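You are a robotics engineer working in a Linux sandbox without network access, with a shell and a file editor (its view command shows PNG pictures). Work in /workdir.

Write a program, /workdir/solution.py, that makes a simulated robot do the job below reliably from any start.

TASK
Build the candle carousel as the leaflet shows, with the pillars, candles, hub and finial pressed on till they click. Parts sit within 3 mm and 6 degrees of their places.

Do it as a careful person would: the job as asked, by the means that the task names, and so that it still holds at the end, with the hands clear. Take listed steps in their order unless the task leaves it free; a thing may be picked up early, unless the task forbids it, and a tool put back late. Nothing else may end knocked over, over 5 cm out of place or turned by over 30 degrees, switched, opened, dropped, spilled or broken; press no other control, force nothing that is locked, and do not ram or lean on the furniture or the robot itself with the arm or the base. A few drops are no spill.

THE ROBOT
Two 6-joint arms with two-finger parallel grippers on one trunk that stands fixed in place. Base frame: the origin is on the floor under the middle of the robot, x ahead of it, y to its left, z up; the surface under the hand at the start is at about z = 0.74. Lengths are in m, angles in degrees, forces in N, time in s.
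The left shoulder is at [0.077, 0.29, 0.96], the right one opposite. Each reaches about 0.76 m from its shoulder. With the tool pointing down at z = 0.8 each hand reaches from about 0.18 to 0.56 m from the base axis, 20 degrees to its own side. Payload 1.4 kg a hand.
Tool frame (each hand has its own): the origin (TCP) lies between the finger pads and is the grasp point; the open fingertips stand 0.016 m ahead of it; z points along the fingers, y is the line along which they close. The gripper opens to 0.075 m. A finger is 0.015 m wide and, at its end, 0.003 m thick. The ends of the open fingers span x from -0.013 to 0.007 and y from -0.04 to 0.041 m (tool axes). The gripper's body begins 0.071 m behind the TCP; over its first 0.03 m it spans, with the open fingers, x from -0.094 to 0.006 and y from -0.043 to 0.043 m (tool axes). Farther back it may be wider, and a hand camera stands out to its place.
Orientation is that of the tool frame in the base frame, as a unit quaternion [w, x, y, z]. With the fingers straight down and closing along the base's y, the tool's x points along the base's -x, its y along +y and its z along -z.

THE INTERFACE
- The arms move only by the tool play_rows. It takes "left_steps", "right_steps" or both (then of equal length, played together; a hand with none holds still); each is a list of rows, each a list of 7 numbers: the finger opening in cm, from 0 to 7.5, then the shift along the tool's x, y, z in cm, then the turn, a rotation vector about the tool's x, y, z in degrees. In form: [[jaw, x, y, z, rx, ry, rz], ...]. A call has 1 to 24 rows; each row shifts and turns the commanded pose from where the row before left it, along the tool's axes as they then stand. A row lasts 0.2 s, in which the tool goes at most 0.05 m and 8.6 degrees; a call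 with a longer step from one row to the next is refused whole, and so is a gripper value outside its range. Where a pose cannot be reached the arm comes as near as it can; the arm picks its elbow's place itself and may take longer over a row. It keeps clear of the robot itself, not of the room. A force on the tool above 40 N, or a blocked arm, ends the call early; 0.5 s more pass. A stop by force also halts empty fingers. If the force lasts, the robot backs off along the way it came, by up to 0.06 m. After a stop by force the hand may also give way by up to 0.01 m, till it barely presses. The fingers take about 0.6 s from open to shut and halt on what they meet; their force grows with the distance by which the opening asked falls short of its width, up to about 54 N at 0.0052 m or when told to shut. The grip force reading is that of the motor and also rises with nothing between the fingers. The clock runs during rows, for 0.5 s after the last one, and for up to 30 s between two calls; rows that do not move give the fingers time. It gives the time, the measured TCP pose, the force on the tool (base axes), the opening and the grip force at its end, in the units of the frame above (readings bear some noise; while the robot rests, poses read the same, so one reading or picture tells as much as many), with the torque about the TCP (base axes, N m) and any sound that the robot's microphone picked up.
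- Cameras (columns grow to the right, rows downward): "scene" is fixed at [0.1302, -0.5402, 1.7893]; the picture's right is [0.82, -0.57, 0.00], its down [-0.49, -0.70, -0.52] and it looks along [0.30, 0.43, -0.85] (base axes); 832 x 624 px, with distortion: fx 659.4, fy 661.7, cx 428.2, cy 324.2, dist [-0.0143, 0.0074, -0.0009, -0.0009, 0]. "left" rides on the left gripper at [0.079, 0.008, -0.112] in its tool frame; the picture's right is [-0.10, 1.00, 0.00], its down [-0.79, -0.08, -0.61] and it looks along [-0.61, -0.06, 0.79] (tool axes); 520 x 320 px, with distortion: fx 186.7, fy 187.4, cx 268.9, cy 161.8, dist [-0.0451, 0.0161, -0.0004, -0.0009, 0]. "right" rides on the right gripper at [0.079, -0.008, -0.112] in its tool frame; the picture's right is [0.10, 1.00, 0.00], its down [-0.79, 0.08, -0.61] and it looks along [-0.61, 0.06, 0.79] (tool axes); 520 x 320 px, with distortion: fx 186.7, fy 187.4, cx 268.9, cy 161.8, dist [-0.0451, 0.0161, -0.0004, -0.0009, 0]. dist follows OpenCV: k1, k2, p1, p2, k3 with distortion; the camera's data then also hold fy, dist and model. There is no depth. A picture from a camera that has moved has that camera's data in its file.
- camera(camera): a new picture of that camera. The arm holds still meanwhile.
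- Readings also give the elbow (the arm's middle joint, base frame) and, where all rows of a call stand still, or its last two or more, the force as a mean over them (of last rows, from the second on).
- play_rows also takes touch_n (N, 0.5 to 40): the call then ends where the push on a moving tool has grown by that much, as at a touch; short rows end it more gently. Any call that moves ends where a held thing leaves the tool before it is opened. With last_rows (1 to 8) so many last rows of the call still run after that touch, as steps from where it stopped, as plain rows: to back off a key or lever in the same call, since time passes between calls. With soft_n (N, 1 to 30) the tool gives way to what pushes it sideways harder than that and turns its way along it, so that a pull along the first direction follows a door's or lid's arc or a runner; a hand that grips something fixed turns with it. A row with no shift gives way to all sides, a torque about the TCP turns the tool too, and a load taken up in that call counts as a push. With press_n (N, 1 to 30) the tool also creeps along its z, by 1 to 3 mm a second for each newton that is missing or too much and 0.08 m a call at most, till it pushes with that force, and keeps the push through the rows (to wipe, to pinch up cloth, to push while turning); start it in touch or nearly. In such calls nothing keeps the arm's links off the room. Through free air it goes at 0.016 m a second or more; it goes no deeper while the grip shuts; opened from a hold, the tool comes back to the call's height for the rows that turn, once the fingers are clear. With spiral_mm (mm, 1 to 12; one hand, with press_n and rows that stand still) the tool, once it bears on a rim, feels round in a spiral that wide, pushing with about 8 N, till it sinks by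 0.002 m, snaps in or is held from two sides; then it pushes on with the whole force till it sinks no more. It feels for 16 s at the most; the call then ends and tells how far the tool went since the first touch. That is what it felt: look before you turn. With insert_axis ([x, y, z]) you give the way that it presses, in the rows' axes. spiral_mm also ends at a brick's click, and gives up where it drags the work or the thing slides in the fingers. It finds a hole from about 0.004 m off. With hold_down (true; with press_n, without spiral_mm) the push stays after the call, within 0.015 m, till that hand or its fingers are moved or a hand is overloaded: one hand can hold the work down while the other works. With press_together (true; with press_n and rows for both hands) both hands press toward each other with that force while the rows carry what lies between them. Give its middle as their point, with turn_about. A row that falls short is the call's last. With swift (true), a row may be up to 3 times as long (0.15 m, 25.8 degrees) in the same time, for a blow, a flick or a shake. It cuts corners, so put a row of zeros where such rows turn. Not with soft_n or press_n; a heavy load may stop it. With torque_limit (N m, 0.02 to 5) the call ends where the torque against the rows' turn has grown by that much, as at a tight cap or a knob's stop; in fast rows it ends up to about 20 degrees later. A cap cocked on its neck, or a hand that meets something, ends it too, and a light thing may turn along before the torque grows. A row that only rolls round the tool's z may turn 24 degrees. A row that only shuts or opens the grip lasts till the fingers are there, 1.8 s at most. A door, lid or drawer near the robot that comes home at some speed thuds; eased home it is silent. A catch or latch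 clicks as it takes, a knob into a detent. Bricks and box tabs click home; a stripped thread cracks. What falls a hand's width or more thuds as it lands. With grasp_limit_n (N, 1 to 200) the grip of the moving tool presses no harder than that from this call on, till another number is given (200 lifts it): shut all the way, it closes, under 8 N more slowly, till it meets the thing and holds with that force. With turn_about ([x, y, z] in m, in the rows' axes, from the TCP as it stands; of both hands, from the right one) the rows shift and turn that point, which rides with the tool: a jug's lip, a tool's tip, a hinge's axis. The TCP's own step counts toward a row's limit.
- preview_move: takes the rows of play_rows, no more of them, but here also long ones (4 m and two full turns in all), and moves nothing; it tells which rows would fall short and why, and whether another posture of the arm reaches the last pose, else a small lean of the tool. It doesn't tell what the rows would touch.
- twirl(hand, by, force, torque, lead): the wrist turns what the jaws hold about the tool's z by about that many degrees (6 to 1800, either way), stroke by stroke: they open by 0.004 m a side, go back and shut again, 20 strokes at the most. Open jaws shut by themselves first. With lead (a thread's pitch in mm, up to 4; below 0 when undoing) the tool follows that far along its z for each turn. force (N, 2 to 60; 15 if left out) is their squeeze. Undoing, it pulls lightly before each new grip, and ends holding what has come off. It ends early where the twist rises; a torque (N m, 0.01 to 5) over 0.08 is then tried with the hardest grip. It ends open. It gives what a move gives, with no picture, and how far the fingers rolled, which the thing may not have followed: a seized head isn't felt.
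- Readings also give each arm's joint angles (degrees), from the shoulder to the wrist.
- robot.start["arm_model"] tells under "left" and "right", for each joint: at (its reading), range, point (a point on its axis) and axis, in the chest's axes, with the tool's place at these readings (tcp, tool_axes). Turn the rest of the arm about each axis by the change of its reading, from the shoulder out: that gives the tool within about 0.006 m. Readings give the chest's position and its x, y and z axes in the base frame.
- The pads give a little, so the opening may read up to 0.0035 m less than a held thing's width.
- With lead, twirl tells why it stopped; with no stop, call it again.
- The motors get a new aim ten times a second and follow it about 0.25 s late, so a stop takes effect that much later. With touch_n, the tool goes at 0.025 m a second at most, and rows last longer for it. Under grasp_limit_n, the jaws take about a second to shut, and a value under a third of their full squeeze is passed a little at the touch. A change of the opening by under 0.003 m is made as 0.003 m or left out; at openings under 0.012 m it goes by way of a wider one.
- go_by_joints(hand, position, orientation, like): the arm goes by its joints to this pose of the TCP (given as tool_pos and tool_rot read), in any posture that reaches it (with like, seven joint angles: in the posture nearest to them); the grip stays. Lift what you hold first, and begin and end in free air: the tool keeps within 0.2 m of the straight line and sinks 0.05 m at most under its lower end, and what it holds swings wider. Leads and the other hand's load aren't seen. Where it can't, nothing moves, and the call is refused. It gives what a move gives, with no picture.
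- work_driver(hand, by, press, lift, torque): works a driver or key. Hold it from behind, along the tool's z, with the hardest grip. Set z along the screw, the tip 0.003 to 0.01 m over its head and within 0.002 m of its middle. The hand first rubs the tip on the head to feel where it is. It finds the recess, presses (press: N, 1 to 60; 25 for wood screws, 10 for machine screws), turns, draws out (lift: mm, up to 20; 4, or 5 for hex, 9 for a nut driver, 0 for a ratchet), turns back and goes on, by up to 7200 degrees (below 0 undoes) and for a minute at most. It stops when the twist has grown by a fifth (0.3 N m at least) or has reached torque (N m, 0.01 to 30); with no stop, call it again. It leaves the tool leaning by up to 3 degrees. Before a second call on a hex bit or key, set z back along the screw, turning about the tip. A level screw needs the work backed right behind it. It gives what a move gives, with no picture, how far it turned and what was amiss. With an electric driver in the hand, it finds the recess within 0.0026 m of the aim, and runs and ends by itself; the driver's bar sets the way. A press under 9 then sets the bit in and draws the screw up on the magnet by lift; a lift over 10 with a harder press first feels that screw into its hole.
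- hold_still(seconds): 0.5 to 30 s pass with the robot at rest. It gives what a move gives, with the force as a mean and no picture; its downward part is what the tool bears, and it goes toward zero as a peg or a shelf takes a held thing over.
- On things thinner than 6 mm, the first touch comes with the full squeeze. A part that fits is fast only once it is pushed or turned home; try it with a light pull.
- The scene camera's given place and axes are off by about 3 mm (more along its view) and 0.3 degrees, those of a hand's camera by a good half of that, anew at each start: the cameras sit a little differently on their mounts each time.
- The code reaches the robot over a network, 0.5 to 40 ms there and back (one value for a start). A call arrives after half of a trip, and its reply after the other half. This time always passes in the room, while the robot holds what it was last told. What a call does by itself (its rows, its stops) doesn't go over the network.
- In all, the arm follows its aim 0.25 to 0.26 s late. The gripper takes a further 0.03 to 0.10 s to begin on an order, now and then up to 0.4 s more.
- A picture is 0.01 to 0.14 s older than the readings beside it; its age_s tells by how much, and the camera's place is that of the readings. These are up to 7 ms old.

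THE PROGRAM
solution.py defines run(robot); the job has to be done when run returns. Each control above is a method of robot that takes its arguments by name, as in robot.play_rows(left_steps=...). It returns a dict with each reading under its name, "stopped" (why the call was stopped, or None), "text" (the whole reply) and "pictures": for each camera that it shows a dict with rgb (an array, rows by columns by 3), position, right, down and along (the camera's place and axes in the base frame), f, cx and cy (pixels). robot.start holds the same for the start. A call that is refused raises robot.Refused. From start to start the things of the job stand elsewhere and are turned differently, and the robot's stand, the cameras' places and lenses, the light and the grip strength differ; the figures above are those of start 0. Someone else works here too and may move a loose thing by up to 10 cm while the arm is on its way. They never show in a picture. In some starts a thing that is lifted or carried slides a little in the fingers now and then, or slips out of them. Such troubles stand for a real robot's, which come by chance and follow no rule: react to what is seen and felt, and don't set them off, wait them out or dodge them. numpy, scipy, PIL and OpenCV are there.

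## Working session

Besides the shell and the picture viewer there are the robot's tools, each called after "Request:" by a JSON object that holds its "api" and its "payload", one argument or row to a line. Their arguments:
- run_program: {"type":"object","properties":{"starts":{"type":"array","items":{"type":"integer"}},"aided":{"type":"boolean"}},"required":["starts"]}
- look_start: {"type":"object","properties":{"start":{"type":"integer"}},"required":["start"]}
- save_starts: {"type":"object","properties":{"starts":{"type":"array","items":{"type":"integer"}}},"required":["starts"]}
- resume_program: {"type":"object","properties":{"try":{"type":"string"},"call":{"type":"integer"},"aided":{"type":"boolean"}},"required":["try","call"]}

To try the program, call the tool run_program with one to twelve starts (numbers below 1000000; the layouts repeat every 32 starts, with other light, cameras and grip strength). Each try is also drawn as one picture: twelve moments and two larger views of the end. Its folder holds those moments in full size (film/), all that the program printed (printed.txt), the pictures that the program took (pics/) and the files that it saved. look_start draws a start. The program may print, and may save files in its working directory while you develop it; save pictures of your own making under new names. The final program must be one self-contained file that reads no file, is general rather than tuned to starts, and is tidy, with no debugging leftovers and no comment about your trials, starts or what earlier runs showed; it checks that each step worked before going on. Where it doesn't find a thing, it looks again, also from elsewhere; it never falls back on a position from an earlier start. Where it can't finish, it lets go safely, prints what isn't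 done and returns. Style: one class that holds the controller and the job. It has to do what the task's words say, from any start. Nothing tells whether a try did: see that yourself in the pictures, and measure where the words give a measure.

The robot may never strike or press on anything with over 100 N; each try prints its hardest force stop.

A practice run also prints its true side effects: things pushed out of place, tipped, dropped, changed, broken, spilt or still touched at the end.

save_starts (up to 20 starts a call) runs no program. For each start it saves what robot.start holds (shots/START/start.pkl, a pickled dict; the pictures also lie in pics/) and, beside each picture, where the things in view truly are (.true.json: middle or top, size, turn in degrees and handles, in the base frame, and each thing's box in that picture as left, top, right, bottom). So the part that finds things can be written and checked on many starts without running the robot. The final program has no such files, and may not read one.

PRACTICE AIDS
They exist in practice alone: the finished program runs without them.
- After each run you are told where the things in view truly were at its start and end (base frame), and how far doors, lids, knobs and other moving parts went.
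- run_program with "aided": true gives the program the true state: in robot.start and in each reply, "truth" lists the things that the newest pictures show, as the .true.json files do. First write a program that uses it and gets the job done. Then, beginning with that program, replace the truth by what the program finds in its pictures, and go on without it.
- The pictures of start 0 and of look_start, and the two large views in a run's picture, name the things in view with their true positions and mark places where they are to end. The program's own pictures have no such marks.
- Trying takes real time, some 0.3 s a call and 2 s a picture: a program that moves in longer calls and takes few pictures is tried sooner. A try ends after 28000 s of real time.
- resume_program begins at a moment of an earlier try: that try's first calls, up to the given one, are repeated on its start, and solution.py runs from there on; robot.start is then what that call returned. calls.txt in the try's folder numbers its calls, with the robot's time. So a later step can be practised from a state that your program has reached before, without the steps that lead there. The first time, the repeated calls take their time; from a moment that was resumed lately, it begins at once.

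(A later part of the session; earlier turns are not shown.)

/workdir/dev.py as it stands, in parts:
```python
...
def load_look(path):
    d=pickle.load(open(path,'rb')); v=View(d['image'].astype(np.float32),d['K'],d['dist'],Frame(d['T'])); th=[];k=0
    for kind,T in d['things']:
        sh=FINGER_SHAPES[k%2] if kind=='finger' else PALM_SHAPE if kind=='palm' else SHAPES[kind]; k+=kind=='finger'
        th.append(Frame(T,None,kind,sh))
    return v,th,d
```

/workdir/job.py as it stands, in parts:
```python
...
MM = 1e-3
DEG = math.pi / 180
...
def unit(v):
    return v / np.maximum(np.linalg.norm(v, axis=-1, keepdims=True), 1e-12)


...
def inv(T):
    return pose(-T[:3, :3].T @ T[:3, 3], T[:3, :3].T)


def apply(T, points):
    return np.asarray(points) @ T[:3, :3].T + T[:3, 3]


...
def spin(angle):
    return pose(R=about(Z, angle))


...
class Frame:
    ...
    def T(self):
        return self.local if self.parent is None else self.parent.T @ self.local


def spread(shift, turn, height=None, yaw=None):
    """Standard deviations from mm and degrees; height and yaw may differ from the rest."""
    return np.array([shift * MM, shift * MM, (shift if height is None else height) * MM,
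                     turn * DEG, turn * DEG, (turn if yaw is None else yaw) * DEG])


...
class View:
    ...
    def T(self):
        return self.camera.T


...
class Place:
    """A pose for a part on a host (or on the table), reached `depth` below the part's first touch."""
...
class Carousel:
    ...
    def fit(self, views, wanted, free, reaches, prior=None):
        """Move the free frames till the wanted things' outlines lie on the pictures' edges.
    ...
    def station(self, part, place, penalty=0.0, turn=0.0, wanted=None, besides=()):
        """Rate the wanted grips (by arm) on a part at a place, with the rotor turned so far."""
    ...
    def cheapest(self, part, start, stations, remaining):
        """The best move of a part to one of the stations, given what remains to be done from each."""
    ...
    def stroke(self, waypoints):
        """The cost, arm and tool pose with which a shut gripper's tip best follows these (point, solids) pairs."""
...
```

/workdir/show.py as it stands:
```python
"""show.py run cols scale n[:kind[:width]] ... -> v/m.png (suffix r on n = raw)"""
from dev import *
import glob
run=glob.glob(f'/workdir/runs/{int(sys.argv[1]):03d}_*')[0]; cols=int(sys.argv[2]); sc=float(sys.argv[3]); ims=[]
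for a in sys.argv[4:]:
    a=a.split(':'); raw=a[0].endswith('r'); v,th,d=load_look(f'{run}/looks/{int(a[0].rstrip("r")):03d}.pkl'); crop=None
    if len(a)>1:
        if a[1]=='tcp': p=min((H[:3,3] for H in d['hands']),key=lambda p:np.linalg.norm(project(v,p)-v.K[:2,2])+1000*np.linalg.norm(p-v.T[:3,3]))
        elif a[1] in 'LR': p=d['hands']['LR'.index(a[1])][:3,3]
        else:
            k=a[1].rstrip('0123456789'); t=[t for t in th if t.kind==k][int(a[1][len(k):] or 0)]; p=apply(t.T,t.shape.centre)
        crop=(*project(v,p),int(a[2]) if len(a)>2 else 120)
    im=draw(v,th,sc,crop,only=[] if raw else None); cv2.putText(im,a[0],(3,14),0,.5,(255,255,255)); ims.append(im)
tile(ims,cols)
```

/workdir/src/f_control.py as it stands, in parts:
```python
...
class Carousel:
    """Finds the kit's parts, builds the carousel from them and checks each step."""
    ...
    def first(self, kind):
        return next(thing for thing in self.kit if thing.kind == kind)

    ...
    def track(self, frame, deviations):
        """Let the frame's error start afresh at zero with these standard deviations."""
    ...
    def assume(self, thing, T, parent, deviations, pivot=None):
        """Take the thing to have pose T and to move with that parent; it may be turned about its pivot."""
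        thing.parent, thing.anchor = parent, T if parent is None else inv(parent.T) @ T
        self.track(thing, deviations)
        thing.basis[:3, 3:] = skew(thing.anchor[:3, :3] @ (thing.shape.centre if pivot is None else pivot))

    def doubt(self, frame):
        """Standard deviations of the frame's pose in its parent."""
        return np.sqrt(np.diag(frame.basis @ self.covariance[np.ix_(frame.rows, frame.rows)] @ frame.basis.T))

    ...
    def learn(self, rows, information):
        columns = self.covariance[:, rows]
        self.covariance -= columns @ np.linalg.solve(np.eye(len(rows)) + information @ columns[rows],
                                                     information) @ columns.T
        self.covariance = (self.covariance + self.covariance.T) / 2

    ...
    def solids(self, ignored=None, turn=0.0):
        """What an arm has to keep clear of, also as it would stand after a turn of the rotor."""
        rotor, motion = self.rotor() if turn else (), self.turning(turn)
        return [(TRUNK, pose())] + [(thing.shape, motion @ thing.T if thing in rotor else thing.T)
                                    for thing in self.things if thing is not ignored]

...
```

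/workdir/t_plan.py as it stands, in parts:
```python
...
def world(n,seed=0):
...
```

```bash
cd /workdir; cat src/d2_detect.py
```

```text
from d_fit import *
# ---------------------------------------------------------------- searching pictures by colour

# A material, then means and spreads of log(red / green), log(green / blue) and log(green).
TINTS = [(TABLE, -0.18, 0.20, 4.95, 0.035, 0.04, 0.25), (TABLE, -0.16, 0.28, 4.5, 0.05, 0.07, 0.3),
         (PALE, 0.05, 0.29, 5.29, 0.035, 0.04, 0.2), (PALE, 0.11, 0.42, 4.9, 0.05, 0.09, 0.3),
         (TAN, 0.16, 0.42, 5.03, 0.035, 0.05, 0.2), (TAN, 0.21, 0.54, 4.45, 0.04, 0.07, 0.35),
         (BROWN, 0.27, 0.36, 4.58, 0.05, 0.06, 0.25), (BROWN, 0.33, 0.48, 4.05, 0.06, 0.08, 0.35),
         (RED, 0.55, 0.12, 4.6, 0.2, 0.08, 0.35), (RED, 1.0, 0.22, 3.8, 0.22, 0.08, 0.35),
         (BRASS, 0.3, 1.1, 4.35, 0.14, 0.28, 0.45), (GREEN, -0.44, 0.5, 4.15, 0.1, 0.12, 0.4),
         (DARK, 0, 0.12, 3.9, 0.05, 0.09, 0.6), (PAPER, 0.02, 0.14, 5.2, 0.035, 0.055, 0.25)]
ALL_ROUND = np.arange(24) * 15 * DEG
SYMMETRY = {"vane": ALL_ROUND[:1], "yoke": THIRDS, "base": THIRDS, "turntable": THIRDS, "hub": SIXTHS,
            "tray": ALL_ROUND[::12], "block": ALL_ROUND[::6], "rack": ALL_ROUND[::12], "leaflet": ALL_ROUND[:1]}


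def share_table():
    """For each colour, in steps of four, how much it tells for each material."""
    red, green, blue = np.log(np.mgrid[2:256:4, 2:256:4, 2:256:4].astype(np.float32) + 8)
    features = np.stack([red - green, green - blue, green], -1)
    table = np.zeros((64, 64, 64, len(COLOURS)), np.float32)
    for material, *numbers in TINTS:
        table[..., material] += np.exp(-0.5 * (((features - numbers[:3]) / numbers[3:]) ** 2).sum(-1)) / np.prod(numbers[3:])
    return ((table / (table.sum(-1, keepdims=True) + 1)) ** 0.5).reshape(-1, len(COLOURS))


def resting(kind, roll, pitch):
    R = about(Y, pitch * DEG) @ about(X, roll * DEG)
    return pose(Z * (TABLE_Z - (SHAPES[kind].edge_points @ R[2]).min()), R)


SHARES = share_table()
# Roll and pitch in which things rest: as they are laid out, and as they may also land after a fall.
RESTS = dict.fromkeys(SHAPES, [(0, 0)]) | {
    "turntable": [(0, 25), (0, 0)], "tree": [(0, 0), (0, 97.5), (0, 60)], "pillar": [(0, 90)], "candle": [(0, 90)],
    "finial": [(0, 85)], "vane": [(-30, 8), (0, 0), (-25, -6), (-25, 18)]}
FALLS = {"turntable": [(0, 106)], "candle": [(0, 0)], "finial": [(0, 0)], "hub": [(0, 56), (0, 90), (0, 155)],
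         "vane": [(164, 0), (-76, -5), (134, 0)], "yoke": [(160, 0), (180, 20)]}
SOCKETS = {kind: [("rack", pose(np.array([x, y, z]) * MM)) for x in rows for y in RACK_COLUMNS]
           for kind, rows, z in (("pillar", (-55, 55), 10), ("tree", (-55, 55), 10.7), ("candle", (0,), 6))}
SOCKETS["turntable"] = [("block", pose(Z * 4.5 * MM))]
SOCKETS["vane"] = [("tray", pose(np.array([*at, 24.3]) * MM) @ spin(a)) for at in TRAY_HOLES for a in ALL_ROUND[::6]]


def sunflower(count):
    """Points spread evenly over a disc of radius 1."""
    steps = np.arange(count) + 0.5
    return np.sqrt(steps / count)[:, None] * np.c_[np.cos(2.4 * steps), np.sin(2.4 * steps)]


DIRECTIONS = np.c_[unit(sunflower(90)) * np.sqrt(1 - np.linspace(-0.99, 0.99, 90) ** 2)[:, None], np.linspace(-0.99, 0.99, 90)]


@functools.cache
def surface(kind):
    """Patches of a thing's outside: middles, materials, and the areas they show toward each of DIRECTIONS."""
    shape, hits = SHAPES[kind], []
    solids = [(shape, pose())] + [(SHAPES["candle"], at) for name, at in SOCKETS["candle"] if name == kind]
    for k, toward in enumerate(DIRECTIONS):
        eye = shape.centre + 5 * toward
        rays = unit(shape.radius * sunflower(1200) @ swing(Z, toward)[:, :2].T - 5 * toward)
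        depth, owner, material, _ = cast(solids, eye, rays)
        hits.append(np.c_[eye + np.minimum(depth, 9)[:, None] * rays, material, np.full(len(rays), k)][owner >= 0])
    hits, area = np.vstack(hits), math.pi * shape.radius ** 2 / 1200
    cells = np.c_[hits[:, :3] / math.sqrt(len(hits) * area / len(DIRECTIONS) / 40), hits[:, 3]].round()
    _, first, cell = np.unique(cells @ [1, 1e2, 1e4, 1e6], return_index=True, return_inverse=True)
    areas = np.zeros((len(DIRECTIONS), len(first)), np.float32)
    np.add.at(areas, (hits[:, 4].astype(int), cell), area)
    middles = np.stack([np.bincount(cell, column) for column in hits.T[:3]], 1) / np.bincount(cell)[:, None]
    return np.float32(middles), hits[first, 3].astype(int), areas


def colour_codes(view):
    """Each pixel's row in SHARES."""
    if "codes" not in view.cache:
        view.cache["codes"] = (np.clip(view.image, 0, 255).astype(np.int32) >> 2) @ [4096, 64, 1]
    return view.cache["codes"]


@dataclass
class Canvas:
    """What the known things should look like in a picture, at half its resolution; DARK where it cannot be told."""
    view: View
    rays: np.ndarray
    depth: np.ndarray
    material: np.ndarray


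def make_canvas(view, things, table):
    pixels = np.mgrid[0.5:view.image.shape[1]:2, 0.5:view.image.shape[0]:2].T
    eye, rays = view.T[:3, 3], pixel_rays(view, pixels).reshape(*pixels.shape[:2], 3)
    depth = (TABLE_Z - eye[2]) / np.minimum(rays[..., 2], -1e-3)
    spots = eye[:2] + depth[..., None] * rays[..., :2]
    canvas = Canvas(view, rays, depth, np.where(((spots > table[0]) & (spots < table[1])).all(-1), TABLE, DARK))
    paint(canvas, things)
    return canvas


def paint(canvas, things):
    depth, _, material, _ = cast([(thing.shape, thing.T) for thing in things], canvas.view.T[:3, 3],
                                 canvas.rays.reshape(-1, 3))
    nearer = depth < canvas.depth.ravel()
    canvas.depth.ravel()[nearer] = depth[nearer]
    canvas.material.ravel()[nearer] = np.where(material > GREEN, DARK, material)[nearer]


def gains_at(canvas, u, v, material):
    """How much better these pixels fit a material than they fit what is known, and which of them can tell."""
    codes, known = colour_codes(canvas.view)[v, u], canvas.material[v >> 1, u >> 1]
    telling = known != DARK
    return (SHARES[codes, material] - SHARES[codes, known]) * telling, telling


def colour_fit(canvas, kind, poses):
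    """For each pose of a thing, in pixels: what it would gain, its area in sight, and its whole area."""
    points, materials, areas = surface(kind)
    view, local = canvas.view, (inv(canvas.view.T) @ poses).astype(np.float32)
    x, y, z = spots = np.moveaxis(local[:, :3, :3] @ points.T + local[:, :3, 3:], 1, 0)
    toward = -unit((spots.mean(2).T[:, None] @ local[:, :3, :3])[:, 0])
    blend, depth = np.exp(40 * (toward @ np.float32(DIRECTIONS.T) - 1)), np.sqrt(x * x + y * y + z * z)
    area = blend / blend.sum(1, keepdims=True) @ areas * depth * float(view.K[0, 0]) ** 2 / np.maximum(z, 0.03) ** 3
    pixels = to_pixels(view, np.moveaxis(spots, 0, -1))
    inside = in_picture(view, pixels, 0)
    u, v = ((pixels[..., k] * inside + 0.5).astype(int) for k in (0, 1))
    gains, telling = gains_at(canvas, u, v, materials)
    seen = area * (inside & telling & (depth < canvas.depth[v >> 1, u >> 1] + 25 * MM))
    return (seen * gains).sum(1), seen.sum(1), area.sum(1)


def alike(kind, A, B):
    """Whether two poses of a thing are about the same, but for its symmetry."""
    probes = SHAPES[kind].edge_points[::len(SHAPES[kind].edge_points) // 8].T
    apart = (A @ spin(SYMMETRY.get(kind, ALL_ROUND)) - B)[:, :3] @ np.vstack([probes, np.ones(probes.shape[1])])
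    return np.linalg.norm(apart, axis=1).max(1).min() < 6 * MM + 0.1 * SHAPES[kind].radius


def main_material(kind):
    _, materials, areas = surface(kind)
    return np.bincount(materials, areas.sum(0)).argmax()


def blobs(canvas, kind):
    """Patches of pixels, largest first, that have a thing's colour and are not accounted for."""
    rows, columns = np.ogrid[:canvas.view.image.shape[0], :canvas.view.image.shape[1]]
    gains = cv2.blur(gains_at(canvas, columns, rows, main_material(kind))[0], (3, 3))
    core = cv2.erode(gains, np.ones((2, 2))) > 0.5
    labels = cv2.connectedComponents(cv2.dilate(np.uint8(core), np.ones((3, 3))))[1] * core
    sizes = np.bincount(labels.ravel())[1:]
    for label in np.argsort(-sizes)[:10]:
        v, u = np.nonzero(labels == label + 1)
        area = sizes[label] * (np.median(canvas.depth[v >> 1, u >> 1]) / canvas.view.K[0, 0]) ** 2
        if area > 0.12 * surface(kind)[2].sum(1).mean():
            yield np.c_[u, v]


def guesses(canvas, kind, rests, blob, rng):
    """Poses in which a thing that lies about would account for a patch of pixels."""
    (points, materials, _), eye, count = surface(kind), canvas.view.T[:3, 3], 700
    seeds, points = rng.choice(blob, count), points[materials == main_material(kind)]
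    rays = pixel_rays(canvas.view, seeds)
    under = np.minimum(eye[2] + canvas.depth[seeds[:, 1] >> 1, seeds[:, 0] >> 1] * rays[:, 2] - TABLE_Z, 24 * MM)
    ways = rng.integers(len(rests), size=count)
    yaws = rng.uniform(-1, 1, count) * (0.3 if kind == "leaflet" else math.pi)
    poses = spin(yaws) @ np.array([resting(kind, *angles) for angles in rests])[ways]
    poses[:, 2, 3] += under * (kind in PERCHING)
    marks = np.einsum("nij,nj->ni", poses[:, :3, :3], rng.choice(points, count)) + poses[:, :3, 3]
    poses[:, :3, 3] += eye + rays * (marks[:, 2:] - eye[2]) / rays[:, 2:] - marks
    order = np.argsort(-colour_fit(canvas, kind, poses)[0])
    niches = np.unique((10 * ways + yaws // (math.pi / 4))[order], return_index=True)[1]
    poses = poses[order[np.union1d(np.sort(niches)[:20], range(6))]]
    size, centre = points.std(0).max() * 2, pose(points.mean(0))
    for scale in (0.3, 0.2, 0.14, 0.09, 0.06, 0.04, 0.025):
        steps = rng.normal(size=(len(poses), 12, 6)) * [size, size, 0, 0, 0, 1.5] * scale * (np.arange(12) > 0)[:, None]
        trials = nudged((poses @ centre)[:, None], steps) @ inv(centre)
        gains = colour_fit(canvas, kind, trials.reshape(-1, 4, 4))[0].reshape(len(poses), -1)
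        poses = trials[np.arange(len(poses)), gains.argmax(1)][np.argsort(-gains.max(1))[:max(10, len(poses) - 3)]]
    return list(poses)


FLAT = ("leaflet", "base", "tray", "rack", "block", "yoke", "hub")
PERCHING = ("vane", "tree", "pillar", "candle", "finial", "hub")
TURNS = {"base": np.arange(8, 120, 8), "tray": [90], "rack": [90], "turntable": np.arange(15, 120, 15), "hub": [20, 40]}


def nearest_turn(T, near, turns):
    """Pose T spun as close to `near` as it gets: by one of some even turns, or by any angle if there are none."""
    turn = yaw_of(inv(T) @ near)
    return T @ spin(turn if turns is None else turn - wrap(turn, 2 * math.pi / len(turns)))
```

```bash
cd /workdir; export OMP_NUM_THREADS=1; sed -n '300,362p' runs/039_start0/log.txt | grep -E "LOOK|heard" | cut -c1-60; cat > t_h.py <<'E'
from dev import *
import mock
def heights(n):
    v,th,d=load_look(f'/workdir/runs/039_start0/looks/{n:03d}.pkl')
    s=Carousel.__new__(Carousel); s.state,s.covariance,s.used=np.zeros(330),np.zeros((330,330)),0
    s.things=[t for t in th if t.kind not in('finger','palm')]; s.robot_parts=[t for t in th if t.kind in('finger','palm')]
    base=[t for t in th if t.kind=='base'][0]
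    ps=[t for t in th if t.kind in('pillar','candle') and np.linalg.norm((t.T-base.T)[:2,3])<.11]
    for t in ps: s.assume(t,t.T,None,spread(.3,.3,1.5,0),np.zeros(3))
    s.track(v.camera,spread(.5,.1))
    f,ev=s.fit([v],s.things,ps+[v.camera],(3,2,1.5,1.5)); s.learn(*ev)
    print(n,' '.join('%s %.1f(%.1f)'%(t.kind[0]+'%d'%round(t.T[1,3]*100),(inv(base.T)@t.T)[2,3]/MM,s.doubt(t)[2]/MM) for t in ps))
for n in map(int,sys.argv[1:]): heights(n)
E
python3 t_h.py $(seq 76 100)
```

```text
[564]  play l 21 {'pressing': True} at [402.9  99.8 802.8] w
[566] LOOK 83 left moved [ 0.6 -0.   0.2 -0.1 -0.1  0.1] 0.7
[566] LOOK 84 scene moved [-0. -0. -0.  0. -0.  0.] 0.67s pi
[577] LOOK 85 right moved [-1.  -1.3  0.8 -0.1  0.  -0.1] 0.
[579] LOOK 86 right moved [-0.2  1.9  0.1  0.  -0.   0.2] 0.
[585] LOOK 87 right moved [-0.1  0.2 -0.3 -0.   0.   0.1] 0.
[589] LOOK 88 right moved [ 0.6 -0.4 -0.2 -0.  -0.2 -0.1] 0.
[591] LOOK 89 right moved [ 0.  -0.2 -0.1 -0.  -0.1 -0. ] 0.
[599] LOOK 90 right moved [-0.7  1.   0.6  0.  -0.1  0.2] 0.
[605]  play r 1  at [500.1  88.3 912. ] w 26.8 heard: pop, p
[626] LOOK 91 right moved [-0.5  0.7 -0.3 -0.1  0.   0. ] 0.
[638] LOOK 92 left moved [ 0.5  0.1  1.5 -0.  -0.6  0.2] 0.5
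[640] LOOK 93 left moved [-0.3 -0.   0.4  0.  -0.1  0. ] 0.6
[645]  play l 12 {'pressing': True} at [471.2 158.6 834.7] w
[647] LOOK 94 left moved [-0.3 -2.  -0.3 -0.  -0.2 -0.1] 0.6
[658] LOOK 95 left moved [-0.6 -0.3  0.6  0.  -0.1 -0.1] 0.5
[661] LOOK 96 left moved [ 0.   0.2 -0.1 -0.   0.  -0.2] 0.6
[671]  play l 17 {'pressing': True} at [462.6  26.5 834.8] w
[673] LOOK 97 left moved [ 0.9  1.  -0.3 -0.  -0.1  0.3] 0.6
[687] LOOK 98 right moved [ 0.9 -1.7 -0.2  0.2 -0.1 -0.2] 0.
[690] LOOK 99 right moved [-0.4  0.3  0.4  0.  -0.1 -0. ] 0.
76 c18 19.4(0.7) p9 6.4(0.3) p16 6.8(0.4) p3 6.4(0.1) c1 20.4(0.4)
77 c18 18.9(1.3) p9 5.7(1.0) p16 5.8(1.0) p3 6.8(1.1) c1 20.3(1.5)
78 c18 19.1(1.5) p9 6.4(1.5) p16 6.6(1.5) p3 6.4(1.5) c1 20.3(1.5)
79 c18 19.1(1.5) p9 6.4(1.5) p16 6.6(1.5) p3 6.4(1.5) c1 20.3(1.5)
80 c18 19.1(1.5) p9 6.4(1.5) p16 6.6(1.5) p3 6.4(1.5) c1 20.3(1.5)
81 c18 19.9(0.5) p9 6.6(0.3) p16 6.6(0.2) p3 6.2(0.3) c1 20.3(1.5) c10 59.2(0.4)
82 c18 19.7(0.5) p9 6.6(0.3) p16 6.5(0.1) p3 6.4(0.3) c1 20.3(1.5) c10 41.1(0.5)
83 c18 19.7(0.5) p9 6.4(0.8) p16 6.6(0.2) p3 6.4(0.2) c1 21.1(0.8) c10 18.6(0.5)
84 c18 18.9(1.3) p9 6.0(1.0) p16 6.1(1.0) p3 6.0(1.0) c1 20.1(1.5) c10 17.9(1.2)
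85 c18 19.2(1.5) p9 6.4(1.5) p16 6.5(1.5) p3 6.4(1.5) c1 20.3(1.5) c10 18.5(1.5)
86 c18 19.2(1.5) p9 6.4(1.5) p16 6.5(1.5) p3 6.4(1.5) c1 20.3(1.5) c10 18.5(1.5)
87 c18 19.2(1.5) p9 6.4(1.5) p16 6.5(1.5) p3 6.4(1.5) c1 20.3(1.5) c10 18.5(1.5)
88 c18 18.5(0.7) p9 7.0(0.6) p16 6.5(0.5) p3 6.4(1.5) c1 20.3(1.5) c10 18.5(1.5)
89 c18 18.6(0.7) p9 5.7(0.7) p16 6.5(0.5) p3 6.4(1.5) c1 20.3(1.5) c10 18.5(1.5)
90 c18 18.7(0.6) p9 5.9(0.6) p16 6.6(0.3) p3 6.9(0.5) c1 20.3(1.5) c10 18.5(1.5)
91 c18 19.1(0.9) p9 6.3(0.5) p16 6.6(0.4) p3 6.6(0.6) c1 19.7(0.5) c10 18.5(1.5)
92 c18 18.3(0.9) p9 6.3(0.5) p16 6.2(1.2) p3 6.2(1.2) c1 20.0(1.5) c9 18.6(0.7)
93 c18 18.9(0.7) p9 6.4(0.5) p16 6.9(1.4) p3 6.3(0.8) c1 20.0(1.5) c9 18.8(0.6)
94 c18 18.9(0.8) p9 6.4(0.5) p16 6.5(1.1) p3 6.5(1.2) c1 20.0(1.5) c9 18.4(0.7)
95 c18 19.0(1.5) p9 6.6(0.9) p16 6.3(0.6) p3 6.7(1.4) c1 19.5(0.8) c9 18.5(0.9)
96 c18 19.0(1.5) p9 6.4(0.8) p16 6.2(0.5) p3 6.5(1.5) c1 19.5(0.7) c9 18.7(0.7)
97 c18 19.0(1.5) p9 6.7(0.9) p16 6.3(0.6) p3 7.1(1.3) c1 19.7(0.7) c9 18.5(0.8)
98 c18 19.2(0.8) p9 6.2(0.4) p16 6.6(0.4) p3 6.3(0.1) c1 20.1(0.4) c9 20.0(0.3)
99 c18 19.5(1.2) p9 6.1(0.3) p16 6.3(1.5) p3 6.3(0.1) c1 19.0(0.4) c9 19.5(0.4)
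100 c18 19.0(1.3) p9 6.3(0.4) p16 6.6(0.4) p3 6.2(0.2) c1 19.9(0.4) c10 20.0(0.3)
```

```bash
cd /workdir; export OMP_NUM_THREADS=1; cat t_plan.py | head -40; cat > t_rp.py <<'E'
from t_plan import *
for n in map(int,sys.argv[1:]):
    s,rng=world(n)
    out=[]
    for kind in SEATS:
        for seat in s.seats[kind]:
            part=next(t for t in s.kit if t.kind==kind and t.seat is None)
            s.assume(part,seat.T,seat.host,FIRM); part.seat=seat
            if part not in s.things: s.things.append(part)
        if kind in('yoke','hub','finial'):
            row=[]
            for p in [t for t in s.kit if t.kind=='pillar']:
                g=[];k=[]
                for turn in (0,15,30,45) if kind=='finial' else (0,):
                    tt=s.first('turntable'); old=tt.anchor; tt.anchor=old@spin(turn*DEG)
                    st=s.station(p,Place(None,p.T)); g.append(s.cheapest(p,st,[st],[0]).cost/2)
                    pt=apply(p.T,[0,0,152.5*MM]); out_=unit((pt-s.first('base').T[:3,3])*(1,1,0))
                    k.append(min(s.stroke([(pt+d*MM*out_,s.solids())]).cost for d in (0,9)))
                    tt.anchor=old
                row.append('%d:g%.1f k%.1f'%(p.T[0,3]/MM,min(g),min(k)))
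            out.append(kind+' '+' '.join(row))
    print(n,' | '.join(out))
E
time python3 t_rp.py 0 1 2 3 4 5 6 7
```

```text
"""offline planner test: t_plan.py starts"""
from dev import *
from mock import Mock
def world(n,seed=0):
    os.makedirs(f'/tmp/plan{os.getpid()}',exist_ok=True); os.chdir(f'/tmp/plan{os.getpid()}')
    s=Dev(Mock(n)); s.verbose=False; W,s.table=pickle.load(open(f'/workdir/data/w{n}.pkl','rb')); rng=np.random.default_rng(n+100*seed)
    for k,T in W:
        t=[x for x in s.kit if x.kind==k and x not in s.things][0]
        if k=='vane' and n==13 and T[0,3]>.75: continue
        s.assume(t,T,None,spread(1,1)); s.things.append(t)
    for a in s.arms: a.hand.error[:6]=rng.normal(size=6)*ARM_SPREAD[:6]*.8; a.hand.error[16:19]=rng.normal(size=3)*.004
    return s,rng
def why(s,p,T,rise=HOVER):
    g=GRIPS[p.kind]; tools=(T@spin(KEYED.get(p.kind,ALL_ROUND)))[:,None]@np.array([x.hold for x in g]); o=[]
    n=lambda sol,own=():sum(np.isfinite(s.rate(a,tools,JAWS[p.kind],sol,rise,own)).sum() for a in s.arms)
    base=n([]); o.append('at %s tilt %.0f yaw %.0f axis %.0f free %d own %d trunk %d'%(T[:3,3]/MM,tilt_of(T)/DEG,yaw_of(T)/DEG,math.atan2(T[1,2],T[0,2])/DEG,base,n([],[(p.shape,T)]),n([(TRUNK,pose())])))
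    base=n([(TRUNK,pose())],[(p.shape,T)])
    for t in s.things:
        if t is not p:
            k=n([(TRUNK,pose()),(t.shape,t.T)],[(p.shape,T)])
            if k<base*.8: o.append('%s%s %d'%(t.kind,'*'*bool(t.seat),k))
    return ' '.join(o)
def sim(n,seed=0,kinds=SEATS):
    s,rng=world(n,seed); out=[]; t0=time.time()
    for _ in range(4):
        m=s.clearing()
        if not m: break
        out.append('CLEAR-%s%.0f'%(m.part.kind,m.cost)); s.assume(m.part,m.place.T,m.place.host,FIRM)
    for kind in SEATS:
        o=[]
        for _ in range(16):
            parts=[t for t in s.loose() if t.kind==kind]
            if not parts: break
            m=s.choose(parts) if kind in kinds else Move()
            if m.part is None:
                p=parts[0]; seat=s.vacant(kind)[0]
                if kind in kinds:
                    d=s.plan_drag(p)
                    if d.arm: o.append('DRAG%s%.0f/%.0f'%(d.arm.name[0],d.cost,np.linalg.norm(d.place.T[:3,3]-p.T[:3,3])*100)); s.assume(p,d.place.T,None,FIRM); continue
                    ok=np.isfinite(s.station(p,Place(None,p.T)).costs).any(); o.append('FAIL-'+('seat' if ok else 'pick')+' ['+why(s,p,p.T)+']')
0 yoke 467:g1.3 k1.4 462:g1.5 k1.4 575:ginf k1.5 | hub 467:g1.3 k1.4 462:g1.5 k1.4 575:ginf k1.6 | finial 467:g1.4 k1.4 462:g1.5 k1.6 575:ginf kinf
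1 yoke 417:g1.4 k1.4 433:g1.3 k1.4 534:g2.2 k1.4 | hub 417:g1.4 k1.4 433:g1.3 k1.4 534:g2.2 k1.4 | finial 417:g1.4 k1.5 433:g1.4 k1.5 534:ginf k3.2
2 yoke 453:g1.3 k1.4 447:g1.5 k1.4 560:ginf k1.5 | hub 453:g1.3 k1.4 447:g1.5 k1.4 560:ginf k1.6 | finial 453:g1.4 k1.4 447:g1.5 k1.5 560:ginf kinf
3 yoke 522:g1.6 k1.4 526:g1.5 k1.5 634:ginf k1.7 | hub 522:g1.6 k1.4 526:g1.5 k1.5 634:ginf k1.8 | finial 522:g1.7 k1.5 526:g1.8 k1.5 634:ginf kinf
4 yoke 481:g1.4 k1.4 469:g1.4 k1.4 584:ginf k1.6 | hub 481:g1.4 k1.4 469:g1.4 k1.4 584:ginf k1.6 | finial 481:g1.4 k1.4 469:g1.5 k1.5 584:ginf kinf
5 yoke 419:g1.4 k1.4 427:g1.4 k1.4 533:g2.5 k1.5 | hub 419:g1.4 k1.4 427:g1.4 k1.4 533:g2.5 k1.5 | finial 419:g1.5 k1.4 427:g1.5 k1.5 533:ginf kinf
6 yoke 372:g1.3 k1.3 378:g1.3 k1.4 485:g1.7 k1.4 | hub 372:g1.3 k1.3 378:g1.3 k1.4 485:g1.7 k1.4 | finial 372:g1.4 k1.4 378:g1.4 k1.5 485:g2.5 k2.1
7 yoke 451:g1.5 k1.4 456:g1.4 k1.4 564:ginf k1.5 | hub 451:g1.5 k1.4 456:g1.4 k1.4 564:ginf k1.6 | finial 451:g1.5 k1.5 456:g1.5 k1.5 564:ginf kinf
real	1m22.234s
user	1m8.589s
sys	0m0.262s
```

```bash
cd /workdir; export OMP_NUM_THREADS=1; python3 - <<'E'
from dev import *
for n in (159,160,161,162):
    v,th,d=load_look(f'runs/039_start0/looks/{n:03d}.pkl')
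    t=min((t for t in th if t.kind=='vane'),key=lambda t:np.linalg.norm(t.T[:2,3]-(.486,.381)))
    tr=[t for t in th if t.kind=='tray'][0]
    print(n,t.T[:3,3]/MM,Rotation.from_matrix(t.T[:3,:3]).as_euler('ZYX')/DEG, Rotation.from_matrix(tr.T[:3,:3]).as_euler('ZYX')/DEG, Rotation.from_matrix(d['hands'][0][:3,:3]).as_euler('ZYX')/DEG)
E
python3 show.py 39 2 4 160:L:130 161:L:130; sed -n 1,60p src/c_camera.py
```

```text
159 [485.8 381.3 763.6] [ 0.   1.7 -0.8] [ 0.3  0.2 -0.2] [ 154.5   39.5 -179.2]
160 [486.1 381.4 763.7] [ 0.   1.6 -0.8] [ 0.2  0.1 -0.1] [-179.2   38.4 -179.1]
161 [486.  381.3 763.8] [ 0.   1.7 -0.8] [ 0.2  0.1 -0.1] [-179.4   38.7 -179.1]
162 [474.9 378.9 785.3] [-0.6  4.5 -1.6] [ 0.2  0.1 -0.1] [-178.9   35.5 -178.1]
from b2_parts import *
# ---------------------------------------------------------------- frames and cameras


@dataclass(eq=False)
class Frame:
    """A pose in a parent frame: an anchor, nudged by an error that has its rows in the joint estimate.

    A frame with a shape is a thing; `seat` is the place in the carousel that the thing fills.
    """
    anchor: np.ndarray
    parent: "Frame" = None
    kind: str = ""
    shape: Shape = None
    rows: np.ndarray = field(default_factory=lambda: np.zeros(0, int))
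    error: np.ndarray = field(default_factory=lambda: np.zeros(0))
    basis: np.ndarray = field(default_factory=lambda: np.zeros((6, 0)))
    seat: object = None
    play: np.ndarray = None

    @property
    def local(self):
        return nudged(self.anchor, self.basis @ self.error) if len(self.error) else self.anchor

    @property
    def T(self):
        return self.local if self.parent is None else self.parent.T @ self.local


def spread(shift, turn, height=None, yaw=None):
    """Standard deviations from mm and degrees; height and yaw may differ from the rest."""
    return np.array([shift * MM, shift * MM, (shift if height is None else height) * MM,
                     turn * DEG, turn * DEG, (turn if yaw is None else yaw) * DEG])


def lineage(frame):
    """The frame and its ancestors, each with its parent's and its own pose in the base frame."""
    above = lineage(frame.parent) if frame.parent is not None else []
    outer = above[0][2] if above else np.eye(4)
    return [(frame, outer, outer @ frame.local)] + above


@dataclass(eq=False)
class View:
    """One picture with its lens and its camera (axes: right, down, along)."""
    image: np.ndarray
    K: np.ndarray
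    dist: np.ndarray
    camera: Frame
    cache: dict = field(default_factory=dict)

    @property
    def T(self):
        return self.camera.T


def camera_pose(picture):
    u, _, v = np.linalg.svd(np.column_stack([picture[axis] for axis in ("right", "down", "along")]))
    return pose(picture["position"], u @ v)
```

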